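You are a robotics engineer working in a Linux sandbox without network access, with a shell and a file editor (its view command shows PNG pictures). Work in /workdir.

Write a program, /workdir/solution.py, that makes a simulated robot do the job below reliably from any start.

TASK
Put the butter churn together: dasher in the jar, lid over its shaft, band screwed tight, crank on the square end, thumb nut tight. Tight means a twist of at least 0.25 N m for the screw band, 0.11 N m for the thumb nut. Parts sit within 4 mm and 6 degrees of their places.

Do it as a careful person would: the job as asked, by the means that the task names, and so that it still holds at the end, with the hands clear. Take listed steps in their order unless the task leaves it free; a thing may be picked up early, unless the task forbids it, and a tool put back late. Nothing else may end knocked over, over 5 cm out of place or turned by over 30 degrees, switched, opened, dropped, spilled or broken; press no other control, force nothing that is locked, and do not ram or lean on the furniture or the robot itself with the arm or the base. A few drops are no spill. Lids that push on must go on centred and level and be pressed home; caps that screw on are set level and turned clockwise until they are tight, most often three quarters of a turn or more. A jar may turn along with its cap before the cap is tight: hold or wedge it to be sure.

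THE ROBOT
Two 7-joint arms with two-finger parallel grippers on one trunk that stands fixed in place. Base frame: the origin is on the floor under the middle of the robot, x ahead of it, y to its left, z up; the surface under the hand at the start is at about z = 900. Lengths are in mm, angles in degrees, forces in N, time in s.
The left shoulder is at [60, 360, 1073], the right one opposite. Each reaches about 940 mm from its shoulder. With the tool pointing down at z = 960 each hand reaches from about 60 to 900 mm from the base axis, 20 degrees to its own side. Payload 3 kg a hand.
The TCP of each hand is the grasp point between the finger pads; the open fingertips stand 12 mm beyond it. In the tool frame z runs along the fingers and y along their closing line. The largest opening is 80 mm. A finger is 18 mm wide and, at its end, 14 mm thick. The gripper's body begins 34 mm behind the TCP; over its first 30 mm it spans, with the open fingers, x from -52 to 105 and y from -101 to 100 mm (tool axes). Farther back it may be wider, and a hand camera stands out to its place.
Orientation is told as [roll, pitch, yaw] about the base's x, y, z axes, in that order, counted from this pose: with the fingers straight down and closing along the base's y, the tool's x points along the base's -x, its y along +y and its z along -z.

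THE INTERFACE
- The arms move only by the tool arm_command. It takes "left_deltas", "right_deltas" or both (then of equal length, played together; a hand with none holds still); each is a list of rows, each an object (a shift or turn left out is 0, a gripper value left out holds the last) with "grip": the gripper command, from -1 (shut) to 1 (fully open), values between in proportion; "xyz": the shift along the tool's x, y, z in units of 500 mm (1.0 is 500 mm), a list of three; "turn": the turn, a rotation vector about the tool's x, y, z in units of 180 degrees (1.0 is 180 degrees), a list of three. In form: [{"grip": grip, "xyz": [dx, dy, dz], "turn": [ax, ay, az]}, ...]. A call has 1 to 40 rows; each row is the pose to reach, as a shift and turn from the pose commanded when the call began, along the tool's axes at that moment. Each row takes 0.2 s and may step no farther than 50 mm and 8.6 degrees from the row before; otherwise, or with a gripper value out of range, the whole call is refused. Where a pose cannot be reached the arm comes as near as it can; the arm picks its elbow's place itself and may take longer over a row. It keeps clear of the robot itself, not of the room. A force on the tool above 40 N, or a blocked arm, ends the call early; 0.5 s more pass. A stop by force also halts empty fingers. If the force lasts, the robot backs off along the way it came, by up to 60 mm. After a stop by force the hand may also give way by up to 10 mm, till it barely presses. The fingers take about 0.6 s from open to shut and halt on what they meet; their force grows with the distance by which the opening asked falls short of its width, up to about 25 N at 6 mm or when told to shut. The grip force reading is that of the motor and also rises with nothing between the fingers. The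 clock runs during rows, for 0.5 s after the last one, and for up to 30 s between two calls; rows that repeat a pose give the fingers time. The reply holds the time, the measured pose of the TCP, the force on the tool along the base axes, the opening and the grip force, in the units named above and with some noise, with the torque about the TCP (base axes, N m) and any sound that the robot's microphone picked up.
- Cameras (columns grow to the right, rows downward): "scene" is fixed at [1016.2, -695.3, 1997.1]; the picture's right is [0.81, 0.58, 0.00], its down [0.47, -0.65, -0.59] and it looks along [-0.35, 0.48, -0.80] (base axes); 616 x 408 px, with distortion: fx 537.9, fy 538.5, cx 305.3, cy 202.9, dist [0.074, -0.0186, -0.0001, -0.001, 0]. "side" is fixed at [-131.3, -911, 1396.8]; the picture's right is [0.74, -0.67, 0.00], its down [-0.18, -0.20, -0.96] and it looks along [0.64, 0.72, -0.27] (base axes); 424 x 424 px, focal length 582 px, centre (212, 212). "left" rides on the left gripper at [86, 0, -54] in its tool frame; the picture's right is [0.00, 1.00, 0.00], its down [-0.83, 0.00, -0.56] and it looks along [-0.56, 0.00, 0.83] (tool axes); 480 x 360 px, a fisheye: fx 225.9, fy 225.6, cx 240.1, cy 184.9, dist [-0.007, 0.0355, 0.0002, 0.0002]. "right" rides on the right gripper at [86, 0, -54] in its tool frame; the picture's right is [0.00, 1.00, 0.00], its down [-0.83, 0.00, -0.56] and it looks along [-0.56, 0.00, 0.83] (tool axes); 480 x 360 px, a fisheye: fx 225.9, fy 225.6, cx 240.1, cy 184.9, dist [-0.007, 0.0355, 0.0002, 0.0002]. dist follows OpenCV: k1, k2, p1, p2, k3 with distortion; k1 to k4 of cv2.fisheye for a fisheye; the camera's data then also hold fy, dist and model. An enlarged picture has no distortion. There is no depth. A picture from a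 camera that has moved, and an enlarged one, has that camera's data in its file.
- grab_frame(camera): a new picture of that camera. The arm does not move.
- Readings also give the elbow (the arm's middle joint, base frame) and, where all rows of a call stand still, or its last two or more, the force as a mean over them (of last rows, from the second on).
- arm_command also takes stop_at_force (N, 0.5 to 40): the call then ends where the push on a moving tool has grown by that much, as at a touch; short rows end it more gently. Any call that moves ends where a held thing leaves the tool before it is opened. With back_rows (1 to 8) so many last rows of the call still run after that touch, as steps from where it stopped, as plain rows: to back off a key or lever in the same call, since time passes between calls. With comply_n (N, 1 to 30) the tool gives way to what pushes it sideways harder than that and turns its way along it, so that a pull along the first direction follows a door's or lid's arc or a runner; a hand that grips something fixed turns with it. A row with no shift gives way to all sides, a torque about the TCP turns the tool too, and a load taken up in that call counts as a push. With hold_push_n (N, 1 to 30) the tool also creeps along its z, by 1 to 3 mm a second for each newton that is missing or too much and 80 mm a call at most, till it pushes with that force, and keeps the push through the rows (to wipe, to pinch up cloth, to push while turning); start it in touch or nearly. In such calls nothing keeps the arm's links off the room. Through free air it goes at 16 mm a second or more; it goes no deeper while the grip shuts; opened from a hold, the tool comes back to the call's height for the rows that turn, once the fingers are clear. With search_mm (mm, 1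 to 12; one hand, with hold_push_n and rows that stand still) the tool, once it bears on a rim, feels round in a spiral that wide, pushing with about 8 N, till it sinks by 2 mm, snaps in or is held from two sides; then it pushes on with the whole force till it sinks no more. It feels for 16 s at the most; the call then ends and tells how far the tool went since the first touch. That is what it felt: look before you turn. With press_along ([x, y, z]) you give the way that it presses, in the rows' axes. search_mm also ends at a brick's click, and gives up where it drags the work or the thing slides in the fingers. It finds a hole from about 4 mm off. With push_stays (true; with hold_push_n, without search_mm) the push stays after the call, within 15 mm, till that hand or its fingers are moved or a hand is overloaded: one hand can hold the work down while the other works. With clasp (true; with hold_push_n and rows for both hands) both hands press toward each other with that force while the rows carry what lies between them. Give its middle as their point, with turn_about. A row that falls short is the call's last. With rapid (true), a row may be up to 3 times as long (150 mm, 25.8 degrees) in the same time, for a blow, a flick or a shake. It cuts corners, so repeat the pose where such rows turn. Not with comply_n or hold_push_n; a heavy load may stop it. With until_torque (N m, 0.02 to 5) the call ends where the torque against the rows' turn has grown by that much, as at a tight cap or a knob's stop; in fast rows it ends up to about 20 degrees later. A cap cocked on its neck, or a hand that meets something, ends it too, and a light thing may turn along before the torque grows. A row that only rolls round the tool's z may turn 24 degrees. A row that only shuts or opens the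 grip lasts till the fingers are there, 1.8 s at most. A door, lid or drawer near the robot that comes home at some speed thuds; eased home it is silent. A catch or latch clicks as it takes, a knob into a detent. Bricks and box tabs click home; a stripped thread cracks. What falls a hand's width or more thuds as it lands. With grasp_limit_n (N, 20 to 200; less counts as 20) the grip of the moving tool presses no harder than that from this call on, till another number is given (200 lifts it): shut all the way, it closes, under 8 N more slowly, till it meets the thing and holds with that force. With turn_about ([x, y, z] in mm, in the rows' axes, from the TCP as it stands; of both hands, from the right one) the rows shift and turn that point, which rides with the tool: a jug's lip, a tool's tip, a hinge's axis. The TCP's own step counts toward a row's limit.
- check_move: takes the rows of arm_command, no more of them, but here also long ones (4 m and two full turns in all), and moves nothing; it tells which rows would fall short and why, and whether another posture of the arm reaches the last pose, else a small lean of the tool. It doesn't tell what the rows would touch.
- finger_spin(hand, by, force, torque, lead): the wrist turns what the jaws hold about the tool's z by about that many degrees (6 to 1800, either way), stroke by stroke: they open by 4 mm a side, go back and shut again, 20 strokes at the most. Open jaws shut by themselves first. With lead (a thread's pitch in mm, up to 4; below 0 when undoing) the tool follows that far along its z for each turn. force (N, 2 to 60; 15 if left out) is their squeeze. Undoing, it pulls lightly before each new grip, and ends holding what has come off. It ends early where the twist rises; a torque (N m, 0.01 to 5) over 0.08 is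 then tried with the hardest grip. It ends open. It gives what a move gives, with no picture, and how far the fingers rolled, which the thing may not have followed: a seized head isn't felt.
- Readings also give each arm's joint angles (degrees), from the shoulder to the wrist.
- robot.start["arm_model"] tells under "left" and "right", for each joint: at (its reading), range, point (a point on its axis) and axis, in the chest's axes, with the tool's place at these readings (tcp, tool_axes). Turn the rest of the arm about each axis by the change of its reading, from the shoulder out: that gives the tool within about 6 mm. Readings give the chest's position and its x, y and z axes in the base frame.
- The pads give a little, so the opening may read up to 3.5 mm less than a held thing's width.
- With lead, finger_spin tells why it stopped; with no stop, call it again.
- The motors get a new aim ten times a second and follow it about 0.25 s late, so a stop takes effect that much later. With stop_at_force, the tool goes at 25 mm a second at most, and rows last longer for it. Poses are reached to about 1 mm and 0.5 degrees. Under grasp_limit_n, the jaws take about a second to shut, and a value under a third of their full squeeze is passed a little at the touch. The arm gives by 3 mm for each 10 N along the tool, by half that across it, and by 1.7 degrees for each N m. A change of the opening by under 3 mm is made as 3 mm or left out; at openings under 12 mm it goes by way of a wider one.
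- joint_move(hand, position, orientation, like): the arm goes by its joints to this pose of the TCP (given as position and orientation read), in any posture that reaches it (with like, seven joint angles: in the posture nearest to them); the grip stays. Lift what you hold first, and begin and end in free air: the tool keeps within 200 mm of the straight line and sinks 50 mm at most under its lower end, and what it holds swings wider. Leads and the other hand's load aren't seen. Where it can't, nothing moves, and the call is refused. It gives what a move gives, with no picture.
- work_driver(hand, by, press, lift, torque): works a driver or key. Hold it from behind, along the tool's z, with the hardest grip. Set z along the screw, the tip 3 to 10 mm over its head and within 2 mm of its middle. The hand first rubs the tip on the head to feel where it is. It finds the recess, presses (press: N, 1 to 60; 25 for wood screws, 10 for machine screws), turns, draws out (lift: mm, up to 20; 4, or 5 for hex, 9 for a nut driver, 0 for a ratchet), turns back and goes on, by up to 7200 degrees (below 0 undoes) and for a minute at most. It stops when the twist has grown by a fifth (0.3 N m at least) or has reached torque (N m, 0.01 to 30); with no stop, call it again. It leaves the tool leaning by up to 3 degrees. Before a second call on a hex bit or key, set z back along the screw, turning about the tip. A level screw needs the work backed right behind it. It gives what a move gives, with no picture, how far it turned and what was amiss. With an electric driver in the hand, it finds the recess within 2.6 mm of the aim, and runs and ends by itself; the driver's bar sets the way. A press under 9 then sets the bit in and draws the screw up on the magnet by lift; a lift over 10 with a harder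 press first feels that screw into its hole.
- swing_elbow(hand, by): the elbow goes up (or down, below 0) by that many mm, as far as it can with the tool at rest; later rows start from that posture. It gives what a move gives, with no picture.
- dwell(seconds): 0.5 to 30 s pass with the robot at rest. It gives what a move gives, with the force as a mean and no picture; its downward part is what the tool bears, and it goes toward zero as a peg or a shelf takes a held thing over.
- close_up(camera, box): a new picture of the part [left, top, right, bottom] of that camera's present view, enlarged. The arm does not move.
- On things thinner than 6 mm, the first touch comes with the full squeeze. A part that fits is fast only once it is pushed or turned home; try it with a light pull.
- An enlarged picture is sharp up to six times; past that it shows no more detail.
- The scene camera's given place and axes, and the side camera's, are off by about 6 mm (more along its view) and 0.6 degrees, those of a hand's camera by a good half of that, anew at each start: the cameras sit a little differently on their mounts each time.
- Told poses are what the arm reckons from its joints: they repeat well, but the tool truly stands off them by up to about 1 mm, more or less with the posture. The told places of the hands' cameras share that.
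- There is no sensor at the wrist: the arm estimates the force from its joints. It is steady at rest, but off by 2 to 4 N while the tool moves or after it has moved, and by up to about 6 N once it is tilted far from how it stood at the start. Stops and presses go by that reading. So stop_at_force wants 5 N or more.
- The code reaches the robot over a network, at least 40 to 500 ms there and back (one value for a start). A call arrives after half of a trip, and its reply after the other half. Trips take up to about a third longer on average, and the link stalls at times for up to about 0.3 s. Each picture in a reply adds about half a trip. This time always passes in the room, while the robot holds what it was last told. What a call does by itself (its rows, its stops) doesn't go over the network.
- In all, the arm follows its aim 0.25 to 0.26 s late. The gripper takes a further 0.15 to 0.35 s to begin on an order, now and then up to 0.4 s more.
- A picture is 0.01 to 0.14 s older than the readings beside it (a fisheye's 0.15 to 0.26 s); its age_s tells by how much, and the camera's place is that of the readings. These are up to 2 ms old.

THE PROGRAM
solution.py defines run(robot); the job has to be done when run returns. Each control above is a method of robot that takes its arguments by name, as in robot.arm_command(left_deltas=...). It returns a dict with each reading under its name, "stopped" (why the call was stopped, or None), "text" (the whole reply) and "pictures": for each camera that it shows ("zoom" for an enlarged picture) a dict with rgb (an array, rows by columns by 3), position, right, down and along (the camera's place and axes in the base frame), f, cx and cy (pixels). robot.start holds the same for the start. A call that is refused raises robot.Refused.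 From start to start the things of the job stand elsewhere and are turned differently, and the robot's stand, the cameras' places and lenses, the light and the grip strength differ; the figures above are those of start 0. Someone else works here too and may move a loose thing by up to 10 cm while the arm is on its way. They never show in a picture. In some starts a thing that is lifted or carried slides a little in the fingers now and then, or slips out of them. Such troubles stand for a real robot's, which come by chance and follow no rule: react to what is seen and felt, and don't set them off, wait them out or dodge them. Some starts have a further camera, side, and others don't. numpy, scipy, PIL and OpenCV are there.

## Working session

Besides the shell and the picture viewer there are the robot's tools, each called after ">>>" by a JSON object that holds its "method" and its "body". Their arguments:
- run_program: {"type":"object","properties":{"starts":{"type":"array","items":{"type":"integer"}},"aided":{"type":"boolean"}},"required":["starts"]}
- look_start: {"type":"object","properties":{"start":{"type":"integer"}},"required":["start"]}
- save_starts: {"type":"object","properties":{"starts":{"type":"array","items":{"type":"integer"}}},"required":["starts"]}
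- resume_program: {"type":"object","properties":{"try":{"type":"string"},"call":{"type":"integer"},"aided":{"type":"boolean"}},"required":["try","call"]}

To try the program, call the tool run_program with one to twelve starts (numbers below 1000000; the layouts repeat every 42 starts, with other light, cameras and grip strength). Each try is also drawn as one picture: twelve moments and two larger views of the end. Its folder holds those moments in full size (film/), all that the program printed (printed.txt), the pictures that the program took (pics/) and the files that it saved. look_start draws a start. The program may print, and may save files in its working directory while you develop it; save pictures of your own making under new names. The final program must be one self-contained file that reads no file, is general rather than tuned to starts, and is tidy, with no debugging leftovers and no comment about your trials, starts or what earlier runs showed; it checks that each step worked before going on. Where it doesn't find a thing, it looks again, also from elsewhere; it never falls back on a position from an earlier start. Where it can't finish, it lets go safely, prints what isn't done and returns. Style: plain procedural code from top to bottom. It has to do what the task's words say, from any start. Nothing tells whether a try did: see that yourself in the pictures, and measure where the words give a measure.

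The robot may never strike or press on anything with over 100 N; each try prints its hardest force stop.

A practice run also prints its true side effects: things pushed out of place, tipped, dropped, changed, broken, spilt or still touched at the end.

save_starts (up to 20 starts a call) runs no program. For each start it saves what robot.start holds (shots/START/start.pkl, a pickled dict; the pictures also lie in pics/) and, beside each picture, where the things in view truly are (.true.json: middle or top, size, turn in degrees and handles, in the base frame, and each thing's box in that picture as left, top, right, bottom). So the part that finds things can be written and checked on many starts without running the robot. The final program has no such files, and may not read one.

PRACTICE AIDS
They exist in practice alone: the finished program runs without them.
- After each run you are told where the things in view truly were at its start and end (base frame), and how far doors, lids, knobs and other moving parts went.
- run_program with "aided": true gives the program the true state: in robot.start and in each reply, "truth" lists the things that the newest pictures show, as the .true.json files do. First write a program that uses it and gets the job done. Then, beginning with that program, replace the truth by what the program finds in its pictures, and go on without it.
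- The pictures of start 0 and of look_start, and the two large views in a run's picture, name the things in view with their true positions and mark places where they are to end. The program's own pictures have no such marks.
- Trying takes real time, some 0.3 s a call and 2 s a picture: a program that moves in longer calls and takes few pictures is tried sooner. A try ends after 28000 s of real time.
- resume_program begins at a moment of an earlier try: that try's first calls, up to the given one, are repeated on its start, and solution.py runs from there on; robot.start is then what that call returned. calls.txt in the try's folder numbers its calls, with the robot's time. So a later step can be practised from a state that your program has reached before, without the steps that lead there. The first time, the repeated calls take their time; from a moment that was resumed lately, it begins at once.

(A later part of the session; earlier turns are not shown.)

```bash
cd /workdir; ls; ls dev runs; wc -l dev/*.py; cat dev/geo.py dev/shapes.py
```

```text
dev
lst.py
lst2.py
mont.py
mz.py
pics
runs
shots
solution.py
start0
v
dev:
C20.pkl
base.py
dbg.py
e1.py
e2.py
e3.py
e4.py
e5.py
e6.py
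geo.py
motion0.py
shapes.py
t1.py
t2.py
t3.py
t4.py
t5.py
t_cal.py
vision.py

runs:
003_start0
004_start20
005_start20
006_start20
007_start20
008_start2
   39 dev/base.py
   52 dev/dbg.py
   40 dev/e1.py
   47 dev/e2.py
   63 dev/e3.py
   19 dev/e4.py
   37 dev/e5.py
   24 dev/e6.py
   54 dev/geo.py
  102 dev/motion0.py
  103 dev/shapes.py
   17 dev/t1.py
   18 dev/t2.py
   27 dev/t3.py
   15 dev/t4.py
   12 dev/t5.py
   42 dev/t_cal.py
  148 dev/vision.py
  859 total
import cv2
import numpy as np
from scipy import ndimage
from scipy.spatial.transform import Rotation

# ---------------------------------------------------------------- poses

DOWN = np.diag([-1.0, 1.0, -1.0])


def pose(p=(0, 0, 0), R=None):
    T = np.eye(4)
    T[:3, 3] = p
    if R is not None:
        T[:3, :3] = R
    return T


def spin(axis, degrees):
    return Rotation.from_euler(axis, degrees, degrees=True).as_matrix()


def inv(T):
    return pose(-T[:3, :3].T @ T[:3, 3], T[:3, :3].T)


def apply(T, points):
    return np.asarray(points, float) @ T[:3, :3].T + T[:3, 3]


def nudged(T, d):
    """T shifted by d[:3] mm and turned about its own origin by d[3:] degrees (outer axes)."""
    return pose(T[:3, 3] + d[:3], Rotation.from_rotvec(d[3:6], degrees=True).as_matrix() @ T[:3, :3])


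def gap(A, B):
    """The nudge that takes A to B."""
    return np.r_[B[:3, 3] - A[:3, 3], Rotation.from_matrix(B[:3, :3] @ A[:3, :3].T).as_rotvec(degrees=True)]


def raised(T, dz):
    return pose(T[:3, 3] + [0, 0, dz], T[:3, :3])


def tilt_of(T):
    return np.degrees(np.arccos(np.clip(T[2, 2], -1, 1)))


def yaw_of(T):
    return np.degrees(np.arctan2(T[1, 0], T[0, 0]))


def unit(v):
    return v / np.maximum(np.linalg.norm(v, axis=-1, keepdims=True), 1e-9)


# ---------------------------------------------------------------- shapes of the parts
# A shape is a list of pieces in the part's own frame (z up its axis, origin at its foot):
#   ('round', x, y, radius, z0, z1, edges)       a solid cylinder; edges from top, bottom and sides
#   ('block', x, y, half_x, half_y, z0, z1, edges)  a solid box
#   ('ring', x, y, radius, z) and ('line', corners)  lines that hide nothing


def square(half, z):
    return ('line', [(half, half, z), (-half, half, z), (-half, -half, z), (half, -half, z), (half, half, z)])


def paddle(along_x):
    """Two opposite blades of the dasher."""
    rim = [(6, 0), (22.8, 0), (25.3, 2.5), (25.3, 65), (19.8, 70.7), (6, 70.7)]
    lines = [('line', [(s * a, b, z) if along_x else (b, s * a, z) for a, z in rim]) for s in (1, -1) for b in (2.45, -2.45)]
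    return lines + [('block', 0, 0) + ((25.2, 2.4) if along_x else (2.4, 25.2)) + (0, 65, '')]


TIP = [('round', 0, 0, 2.45, 186.2, 196.5, 's'), ('ring', 0, 0, 1.5, 197.5), ('block', 0, 0, 3.15, 3.15, 172.9, 186.2, 'ts')]
SHAPES = {
    'jar': [('ring', 0, 0, 27.3, 150), ('ring', 0, 0, 30.5, 150), ('ring', 0, 0, 47, 110), ('round', 0, 0, 47, 10, 110, 's')],
    'dasher': TIP + [('round', 0, 0, 5.0, 70.7, 172.9, 'ts')] + paddle(True) + paddle(False),
    'lid': [('round', 0, 0, 30.8, 4.4, 6.4, 't'), ('round', 0, 0, 10.92, 6.4, 31.2, 'bs'), ('ring', 0, 0, 10.1, 32), ('ring', 0, 0, 5.45, 32)],
    'band': [('round', 0, 0, 33.7, 2, 16.3, 'ts'), ('ring', 0, 0, 24.95, 16.3), ('round', 0, 0, 34.3, 0.2, 1.5, 'b')],
    'crank': [('round', 0, 0, 9.5, 0, 13.6, 'ts'), square(3.4, 13.6), ('block', 28, 0, 20, 5.6, 0, 5, ''),
              ('line', [(10, 5.6, 4.8), (46, 5.6, 4.8)]), ('line', [(10, -5.6, 4.8), (46, -5.6, 4.8)]), ('round', 55.5, 0, 8.5, 13, 39.5, 's')],
    'nut': [('round', 0, 0, 10.4, 4, 13.75, 'tbs'), ('ring', 0, 0, 2.6, 14), ('round', 0, 0, 7.45, 0, 4, 'bs')],
}


def outline(shape, eye, step):
    """Points along the edges of a shape as they are seen from eye, with their directions and their piece's number."""
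    points, ways, pieces = [], [], []

    def add(p, t, k):
        points.append(p), ways.append(t), pieces.append(np.full(len(p), k))

    def line(a, b, k):
        a, b = np.array(a, float), np.array(b, float)
        n = max(2, int(np.linalg.norm(b - a) / step))
        add(a + (np.arange(n)[:, None] + 0.5) / n * (b - a), np.tile(unit(b - a), (n, 1)), k)

    def ring(x, y, r, z, k):
        a = np.linspace(0, 2 * np.pi, max(8, int(2 * np.pi * r / step)), endpoint=False)
        add(np.c_[x + r * np.cos(a), y + r * np.sin(a), 0 * a + z], np.c_[-np.sin(a), np.cos(a), 0 * a], k)

    for k, (kind, *d) in enumerate(shape):
        if kind == 'ring':
            ring(*d, k)
        elif kind == 'line':
            for a, b in zip(d[0], d[0][1:]):
                line(a, b, k)
        elif kind == 'round':
            x, y, r, z0, z1, edges = d
            for z in [z1] * ('t' in edges) + [z0] * ('b' in edges):
                ring(x, y, r, z, k + (0.1 if z == z1 else 0.2))
            far = np.hypot(eye[0] - x, eye[1] - y)
            if 's' in edges and far > 1.2 * r:
                for s in (1, -1):
                    a = np.arctan2(eye[1] - y, eye[0] - x) + s * np.arccos(r / far)
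                    ends = [(x + r * np.cos(a), y + r * np.sin(a), z) for z in (z0, z1)[::s]]
                    line(*ends, k + 0.3)
        else:
            x, y, hx, hy, z0, z1, edges = d
            corners = [(x + hx, y + hy), (x - hx, y + hy), (x - hx, y - hy), (x + hx, y - hy)]
            for a, b in zip(corners, corners[1:] + corners[:1]):
                for z in [z1] * ('t' in edges) + [z0] * ('b' in edges):
                    line(a + (z,), b + (z,), k + (0.1 if z == z1 else 0.2))
                if 's' in edges:
                    line(a + (z0,), a + (z1,), k + 0.3)
    return np.vstack(points), np.vstack(ways), np.concatenate(pieces)


def hidden(points, eye, shape, grow=-0.15):
    """Which points lie behind a solid piece of the shape."""
    ray = eye - points
    ray = np.where(abs(ray) < 1e-9, 1e-9, ray)
    out = np.zeros(len(points), bool)
    for kind, *d in shape:
        if kind == 'round':
            x, y, r, z0, z1, _ = d
            t = np.sort(np.c_[z0 - grow - points[:, 2], z1 + grow - points[:, 2]] / ray[:, 2:], 1)
            lo, hi = np.maximum(t[:, 0], 0), np.minimum(t[:, 1], 1)
            p = points[:, :2] - (x, y)
            t = np.clip(-(p * ray[:, :2]).sum(1) / (ray[:, :2] ** 2).sum(1), lo, hi)
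            out |= (lo < hi) & (np.linalg.norm(p + t[:, None] * ray[:, :2], axis=1) < r + grow)
        elif kind == 'block':
            x, y, hx, hy, z0, z1, _ = d
            a = (np.array([x - hx, y - hy, z0]) - grow - points) / ray
            b = (np.array([x + hx, y + hy, z1]) + grow - points) / ray
            out |= np.maximum(np.minimum(a, b).max(1), 0) < np.minimum(np.maximum(a, b).min(1), 1)
    return out


def gripper_shape(width):
    """What of the gripper stands in its own camera's view, in the tool frame."""
    shape = [('block', 0, 0, 26, 101, -100, -35, '')]
    for s in (1, -1):
        shape += [('block', 0, s * (width / 2 + 7), 9, 7, -9, 12, ''), ('block', 0, s * (width / 2 + 13), 10, 10, -22, -4, ''),
                  ('block', 0, s * (width / 2 + 17), 11, 11, -36, -20, '')]
    return shape
```

```bash
cd /workdir; cat dev/vision.py dev/motion0.py dev/dbg.py
```

```text
# ---------------------------------------------------------------- fitting shapes to pictures


def make_view(picture, mount=np.eye(4), blockers=()):
    """A picture with its camera's pose (corrected by mount) and the shapes that hide parts of it."""
    u, _, v = np.linalg.svd(np.array([picture['right'], picture['down'], picture['along']]).T)
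    told = pose(picture['position'], u @ v)
    return {'told': told, 'T': told @ mount, 'f': np.array([picture['f'], picture.get('fy', picture['f'])]),
            'c': np.array([picture['cx'], picture['cy']]), 'model': picture.get('model'), 'dist': picture.get('dist'),
            'rgb': picture['rgb'], 'tone': np.log(picture['rgb'].astype(np.float32) + 40), 'blockers': list(blockers), 'slopes': {}}


def project(view, points):
    q = apply(inv(view['T']), points)
    if view['model'] == 'fisheye':
        r = np.hypot(q[..., :1], q[..., 1:2]) + 1e-9
        t, k = np.arctan2(r, q[..., 2:]), view['dist']
        flat = q[..., :2] / r * t * (1 + k[0] * t ** 2 + k[1] * t ** 4 + k[2] * t ** 6 + k[3] * t ** 8)
    else:
        flat = q[..., :2] / np.maximum(q[..., 2:], 1.0)
        if view['model'] == 'radial':
            r2 = np.minimum((flat ** 2).sum(-1, keepdims=True), 1.5)
            flat = flat * (1 + view['dist'][0] * r2 + view['dist'][1] * r2 ** 2)
    return flat * view['f'] + view['c']


def in_picture(view, uv, border=3):
    h, w = view['rgb'].shape[:2]
    inside = (uv[..., 0] > border) & (uv[..., 0] < w - border) & (uv[..., 1] > border) & (uv[..., 1] < h - border)
    if view['model'] == 'fisheye':
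        inside &= np.linalg.norm(uv - view['c'], axis=-1) < 0.5 * w
    return inside


def unblocked(view, points):
    clear = np.ones(len(points), bool)
    for shape, T in view['blockers']:
        clear &= ~hidden(apply(inv(T), points), apply(inv(T), view['T'][:3, 3]), shape, 0.8)
    return clear


def sample(image, uv):
    flat = uv.reshape(-1, 2).astype(np.float32)
    padded = np.zeros((-(-len(flat) // 1024) * 1024, 2), np.float32)
    padded[:len(flat)] = flat
    out = cv2.remap(image, padded.reshape(-1, 1024, 2), None, cv2.INTER_LINEAR, borderMode=cv2.BORDER_REPLICATE)
    return out.reshape((-1,) + image.shape[2:])[:len(flat)].reshape(uv.shape[:-1] + image.shape[2:])


def pixels_per_mm(view, point):
    return np.linalg.norm(project(view, point + view['T'][:3, 0]) - project(view, point))


def visible_edges(view, shape, T, step):
    """The edge points of a shape at T that the view shows: in the shape's frame, with their normals in the picture."""
    eye = apply(inv(T), view['T'][:3, 3])
    points, ways, pieces = outline(shape, eye, step)
    uv = project(view, apply(T, points))
    along = project(view, apply(T, points + 0.1 * ways)) - uv
    keep = ~hidden(points, eye, shape) & unblocked(view, apply(T, points)) & in_picture(view, uv)
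    return points[keep], unit(along[keep]) @ [[0, -1], [1, 0]], pieces[keep]


def edge_strength(view, uv, normals, blur):
    """How clearly an edge with these normals passes through the pixels uv, from 0 to 1."""
    blur = round(max(blur, 0.7), 1)
    if blur not in view['slopes']:
        soft = cv2.GaussianBlur(view['tone'], (0, 0), blur)
        gx, gy = (cv2.Sobel(soft, cv2.CV_32F, dx, 1 - dx, scale=blur / 8) for dx in (1, 0))
        view['slopes'][blur] = np.dstack([(gx * gx).sum(2), (gx * gy).sum(2), (gy * gy).sum(2)])
    xx, xy, yy = np.moveaxis(sample(view['slopes'][blur], uv), -1, 0)
    nx, ny = normals[..., 0], normals[..., 1]
    across = xx * nx * nx + 2 * xy * nx * ny + yy * ny * ny
    return np.maximum(across - 2 * (xx + yy - across), 0) / (xx + yy + 0.06 ** 2) * in_picture(view, uv)


def search(views, shape, T, shifts, grain, turns=(0,)):
    """The best pose among T shifted by each of shifts and turned about its axis by each of turns, with its score."""
    best = (T, -1.0)
    for turn in turns:
        turned = T @ pose(R=spin('z', turn))
        total, count = np.zeros(len(shifts)), 1e-9
        for view in views:
            points, normals, _ = visible_edges(view, shape, turned, max(2.0 * grain, 1.5))
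            if len(points):
                uv = project(view, apply(turned, points) + shifts[:, None])
                total += edge_strength(view, uv, normals, 0.6 * grain * pixels_per_mm(view, apply(turned, points.mean(0)))).sum(1)
                count += len(points)
        if total.max() / count > best[1]:
            best = (nudged(turned, np.r_[shifts[total.argmax()], 0, 0, 0]), total.max() / count)
    return best


def grid(reach, grain):
    """Shifts on a lattice that reaches so far along x, y and z."""
    axes = [np.arange(-int(r / grain), int(r / grain) + 1) * grain for r in reach]
    return np.stack(np.meshgrid(*axes), -1).reshape(-1, 3).astype(float)


def nearest_edges(view, uv, normals, window):
    """How far along its normal the picture's edge lies from each point (pixels), and how clear it is."""
    steps = np.arange(-2 * (int(window) + 4), 2 * (int(window) + 4) + 1) / 2
    beside = normals @ [[0, 1], [-1, 0]]
    strip = uv[:, None, None] + normals[:, None, None] * steps[:, None, None] + beside[:, None, None] * np.arange(-2, 3)[:, None]
    profile = sample(view['tone'], strip).mean(2)
    slope = np.linalg.norm(ndimage.gaussian_filter1d(profile, 2.0, axis=1, order=1, mode='nearest'), axis=2) * 2
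    peak = np.zeros(slope.shape, bool)
    peak[:, 1:-1] = (slope[:, 1:-1] >= slope[:, :-2]) & (slope[:, 1:-1] > slope[:, 2:]) & (abs(steps[1:-1]) <= window)
    k = np.clip((peak * np.sqrt(slope) * np.exp(-(steps / window) ** 2)).argmax(1), 1, len(steps) - 2)
    a, b, c = (slope[np.arange(len(k)), k + j] for j in (-1, 0, 1))
    found = peak[np.arange(len(k)), k]
    offset = steps[k] + 0.25 * np.clip((a - c) / np.minimum(a - 2 * b + c, -1e-9), -1, 1)
    return offset, found * b ** 2 / (b ** 2 + 0.04 ** 2)


def fit(views, shape, T, doubt, reach=2.0, prior=None, step=1.0):
    """Move a shape from T until its edges lie on the pictures' edges.

    doubt gives the standard deviations (mm, degrees) by which it may be off prior. Returns the pose and the share of
    its visible edges that the pictures bear out.
    """
    prior = T if prior is None else prior
    support = 0.0
    for window in np.geomspace(reach, 0.3, 8):
        rows, misses, weights, borne = [], [], [], []
        for view in views:
            points, normals, _ = visible_edges(view, shape, T, step)
            if len(points) < 5:
                continue
            scale = pixels_per_mm(view, apply(T, points.mean(0)))
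            uv = project(view, apply(T, points))
            span = max(window * scale, 2.5)
            offset, clear = nearest_edges(view, uv, normals, span)
            moved = [project(view, apply(nudged(T, 0.01 * e), points)) - uv for e in np.eye(6)]
            rows.append(np.stack([(m * normals).sum(1) for m in moved], 1) * 100 / span)
            misses.append(offset / span), weights.append(clear), borne.append(clear * (abs(offset) < 0.7 * span))
        if not rows:
            return T, 0.0
        J, miss, weight = np.vstack(rows), np.concatenate(misses), np.concatenate(weights)
        stiff = np.diag(1 / np.maximum(doubt, 1e-3) ** 2)
        d = np.zeros(6)
        for _ in range(4):
            w = weight / (1 + ((miss - J @ d) / 0.3) ** 2)
            d = np.linalg.solve(J.T @ (w[:, None] * J) + stiff, J.T @ (w * miss) + stiff @ gap(T, prior))
        T, support = nudged(T, d), np.concatenate(borne).mean()
    return T, support

import pickle
from scipy.optimize import least_squares
S = {'mount': {'left': np.eye(4), 'right': np.eye(4)}, 'n': 0}
def act(name, **args):
    reply = getattr(S['robot'], name)(**args)
    if 'left_position' in reply:
        S['read'] = reply
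    return reply
def tool(hand):
    r = S['read']
    return pose(r[hand + '_position'], spin('xyz', r[hand + '_orientation']) @ DOWN)
def width(hand): return S['read'][hand + '_grip_width']
def aim(p, yaw=0.0, lean=0.0):
    return pose(p, spin('z', yaw) @ spin('y', -lean) @ DOWN)
def cmd(hand):
    if hand not in S.setdefault('cmd', {}): S['cmd'][hand] = (tool(hand), 1)
    return S['cmd'][hand][0]
def send(hand, poses, opening=None, **options):
    base = cmd(hand); rows = []; last = np.zeros(3)
    for T in poses:
        d = gap(np.eye(4), inv(base) @ T)
        rows.append({'xyz': list(d[:3] / 500), 'turn': list(d[3:] / 180)})
        if opening is not None: rows[-1]['grip'] = opening / 40 - 1
    reply = act('arm_command', **{hand + '_deltas': rows}, **options)
    e = gap(poses[-1], tool(hand)); n = S['cmd'][hand][1]
    if reply['stopped'] or np.linalg.norm(e[:3]) > 2.5 or np.linalg.norm(e[3:]) > 1.3 or 'hold_push_n' in options:
        S['cmd'][hand] = (tool(hand), 1)
    else:
        S['cmd'][hand] = (nudged(poses[-1], e / (n + 1)), min(n + 1, 6))
    return reply
def go(hand, target, opening=None, step=45.0, turn_step=8.3, rest=0, **options):
    while True:
        base = cmd(hand); d = gap(base, target)
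        n = max(1, int(np.ceil(max(np.linalg.norm(d[:3]) / step, np.linalg.norm(d[3:]) / turn_step))))
        poses = [nudged(base, d * i / n) for i in range(1, min(n, 36) + 1)]
        reply = send(hand, poses + poses[-1:] * rest, opening, **options)
        if n <= 36 or reply['stopped']:
            return reply
def settle(hand, target):
    go(hand, target); print('   settle', gap(target, tool(hand)).round(2))
def about(T, p, degrees, dz=0):
    return pose(np.array(p) + [0, 0, dz], spin('z', degrees)) @ pose(-np.array(p)) @ T
def grip(hand, opening, **o):
    return act('arm_command', **{hand + '_deltas': [{'grip': opening / 40 - 1}]}, **o)
CAM = pose([86, 0, -54], np.array([[0, 1, 0], [-0.827, 0, -0.562], [-0.562, 0, 0.827]]).T)
def look(hand, centre, radius, name=None):
    lens = make_view(S['start']['pictures'][hand]); lens['T'] = tool(hand) @ CAM @ S['mount'][hand]
    uv = project(lens, np.array(centre, float)); half = max(40, radius * pixels_per_mm(lens, np.array(centre, float)))
    box = np.clip(np.r_[uv - half, uv + half], 0, [480, 360, 480, 360]).round().astype(int).tolist()
    pic = act('close_up', camera=hand, box=box)['pictures']['zoom']
    v = make_view(pic, S['mount'][hand], [(gripper_shape(width(hand)), tool(hand))])
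    S['n'] += 1
    pickle.dump((name, pic, S['mount'][hand], tool(hand), width(hand)), open('v%03d_%s.pkl' % (S['n'], name), 'wb'))
    return v
MID = {'jar': (0, 0, 135), 'dasher': (0, 0, 170), 'lid': (0, 0, 14), 'band': (0, 0, 8), 'crank': (25, 0, 15), 'nut': (0, 0, 7)}
RAD = {'jar': 55, 'dasher': 40, 'lid': 42, 'band': 45, 'crank': 48, 'nut': 22}
def locate(hand, name, T, reach=8, turns=(0,), doubt=(5, 5, 0.5, 0, 0, 5), shape=None):
    shape = shape or SHAPES[name]
    v = look(hand, apply(T, MID[name]), RAD[name], name)
    T1, s = search([v], shape, T, grid([reach, reach, 0], 1), 1, turns)
    T1, su = fit([v], shape, T1, np.array(doubt, float), prior=T1)
    print('locate', name, T1[:3, 3].round(2), 'yaw %.1f tilt %.1f score %.2f sup %.2f' % (yaw_of(T1), tilt_of(T1), s, su))
    return T1, v
def in_hand(hand, name, G):
    T = tool(hand) @ G
    v = look(hand, apply(T, MID[name]), RAD[name], 'h_' + name)
    T1, s = search([v], SHAPES[name], T, grid([3, 2, 3], 1), 1)
    T1, su = fit([v], SHAPES[name], T1, np.array([3, 3, 3, 3, 3, 3.0]), prior=T)
    print('in hand', name, gap(T, T1).round(2), 'score %.2f sup %.2f' % (s, su), 'width', width(hand))
    return inv(tool(hand)) @ T1
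def calibrate(hand, name, T):
    seen = []
    p = T[:3, 3]
    for yaw, dx, dy, z, lean in [(0, 0, 0, 1120, 0), (70, 0, 0, 1120, 0), (70, 0, 0, 1200, 0), (-70, 0, 0, 1120, 0), (0, 60, 0, 1120, 0), (0, -90, 0, 1140, 35)]:
        go(hand, aim([p[0] + dx, p[1] + dy, z], yaw, lean), rest=1)
        T1, v = locate(hand, name, T, 12, doubt=(10, 10, 10, 1, 1, 0))
        seen.append((v['told'], apply(inv(v['T']), apply(T1, [0, 0, 10]))))
    def res(x):
        C = nudged(np.eye(4), x[:6]); o = []
        for told, q in seen:
            e = apply(inv(told @ C), x[6:9]) - q; u = unit(q); o.append(np.r_[e - u * (e @ u), 0.3 * (e @ u)])
        return np.r_[np.concatenate(o), x[:3] / 30, x[3:6] / 3]
    s = least_squares(res, np.r_[np.zeros(6), p + [0, 0, 10]])
    print('calib', hand, s.x.round(2), abs(s.fun).max().round(2))
    S['mount'][hand] = nudged(np.eye(4), s.x[:6])
    return pose(s.x[6:9] - [0, 0, 10])
def say(tag, hand):
    r = S['read']
    print(tag, 't', r['time_s'], r[hand + '_position'], r[hand + '_orientation'], 'F', r[hand + '_force'], 'M', r[hand + '_moment'], 'w', width(hand), r[hand + '_grip_force'], 'stopped:', r['stopped'])
def extra(r):
    print('   TEXT', [l for l in r['text'].split('\n') if not l.startswith(('left_', 'right_', 'chest', 'time_s', 'left joints', 'right joints', 'truth'))])
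def truth(r=None):
    r = r or act('grab_frame', camera='scene')
    return {t['name'].split()[-1]: t for t in r['truth'] if t['name'] != 'lid'}
def tell():
    T = truth()
    print('TRUTH', [(k, T[k]['centre'], T[k]['yaw'], T[k]['tilt']) for k in SHAPES if k in T])
def true_pose(t, name):
    T = pose([t['centre'][0], t['centre'][1], t['foot_top_z'][0]], spin('z', t['yaw']))
    return T @ pose([-27.5, 0, 0]) if name == 'crank' else T
np.set_printoptions(suppress=True, linewidth=170)
import sys,pickle,glob,json,os
exec(''.join(open('/workdir/dev/'+f+'.py').read() for f in ['geo','shapes','vision']))
def draw(view,items,size=560,step=1.0):
    im=view['rgb'][:,:,::-1].copy(); s=size/max(im.shape[:2]); im=cv2.resize(im,None,fx=s,fy=s,interpolation=cv2.INTER_CUBIC)
    for shape,T in items:
        p,n,k=visible_edges(view,shape,T,step)
        if not len(p): continue
        for u in project(view,apply(T,p)):
            cv2.circle(im,tuple(np.round(((u+.5)*s-.5)*16).astype(int)),14,(0,255,0),-1,cv2.LINE_AA,4)
    c=np.zeros((size,size,3),np.uint8); c[:im.shape[0],:im.shape[1]]=im[:size,:size]
    return c
def sheet(ims,name,n=3):
    ims=list(ims); n=min(n,len(ims))
    while len(ims)%n: ims.append(np.zeros_like(ims[0]))
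    cv2.imwrite(name,np.vstack([np.hstack(ims[i:i+n]) for i in range(0,len(ims),n)]))
def groups(view,shape,T,win=0.8):
    p,n,k=visible_edges(view,shape,T,0.7); sc=pixels_per_mm(view,apply(T,p.mean(0)))
    o,c=nearest_edges(view,project(view,apply(T,p)),n,win*sc)
    return ' '.join(f"{g:.1f}:{np.median(o[(k==g)&(c>.3)])/sc:+.2f}({(c[k==g]>.3).mean():.1f})" for g in np.unique(k) if ((k==g)&(c>.3)).sum()>2)
np.set_printoptions(suppress=True,precision=2,linewidth=170)
def fitdims(sets,fn,dims,wins=(2,1.5,1,.8,.6,.5,.4,.3,.3),dsig=None):
    """sets: list of [views,T,doubt]"""
    names=list(dims); x=np.array([dims[k] for k in names],float); x0=x.copy(); n=len(x)
    pri=[s[1].copy() for s in sets]
    sig=np.array([(dsig or {}).get(k,2.0) for k in names])
    for win in wins:
        H=np.zeros((n+6*len(sets),)*2); b=np.zeros(len(H))
        sh=fn(**dict(zip(names,x)))
        for si,(views,T,doubt) in enumerate(sets):
            for v in views:
                eye=apply(inv(T),v['T'][:3,3]); P,W,K=outline(sh,eye,0.6)
                uv=project(v,apply(T,P)); al=project(v,apply(T,P+.1*W))-uv
                keep=~hidden(P,eye,sh)&unblocked(v,apply(T,P))&in_picture(v,uv); N=unit(al)@[[0,-1],[1,0]]
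                sc=pixels_per_mm(v,apply(T,P[keep].mean(0))); span=max(win*sc,2.5)
                o,c=nearest_edges(v,uv[keep],N[keep],span)
                J=np.zeros((keep.sum(),len(H)))
                for j in range(n):
                    for e in (1e-4,-1e-4):
                        y=x.copy(); y[j]+=e; P2=outline(fn(**dict(zip(names,y))),eye,0.6)[0]
                        if len(P2)==len(P): J[:,j]=((project(v,apply(T,P2))-uv)*N).sum(1)[keep]/e; break
                for j,e in enumerate(np.eye(6)):
                    J[:,n+6*si+j]=((project(v,apply(nudged(T,.01*e),P))-uv)*N).sum(1)[keep]*100
                J/=span; m=o/span; w=c/(1+(m/.4)**2)
                H+=J.T@(w[:,None]*J); b+=J.T@(w*m)
            S=np.diag(1/np.maximum(doubt,1e-3)**2); i=slice(n+6*si,n+6*si+6); H[i,i]+=S; b[i]+=S@gap(T,pri[si])
        H[:n,:n]+=np.diag(1/sig**2); b[:n]+=(x0-x)/sig**2
        d=np.linalg.solve(H,b); x+=d[:n]
        for si,s in enumerate(sets): s[1]=nudged(s[1],d[n+6*si:n+6*si+6])
    out=dict(zip(names,np.round(x,2).tolist())); print(out); print([s[1][:3,3].round(2) for s in sets],[round(yaw_of(s[1]),1) for s in sets])
    return fn(**out)
def LV(f):
    n,pic,C,Tt,w=pickle.load(open(glob.glob(f)[0],'rb')); v=make_view(pic,C,[(gripper_shape(w),Tt)]); v['tool']=Tt; return v
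```

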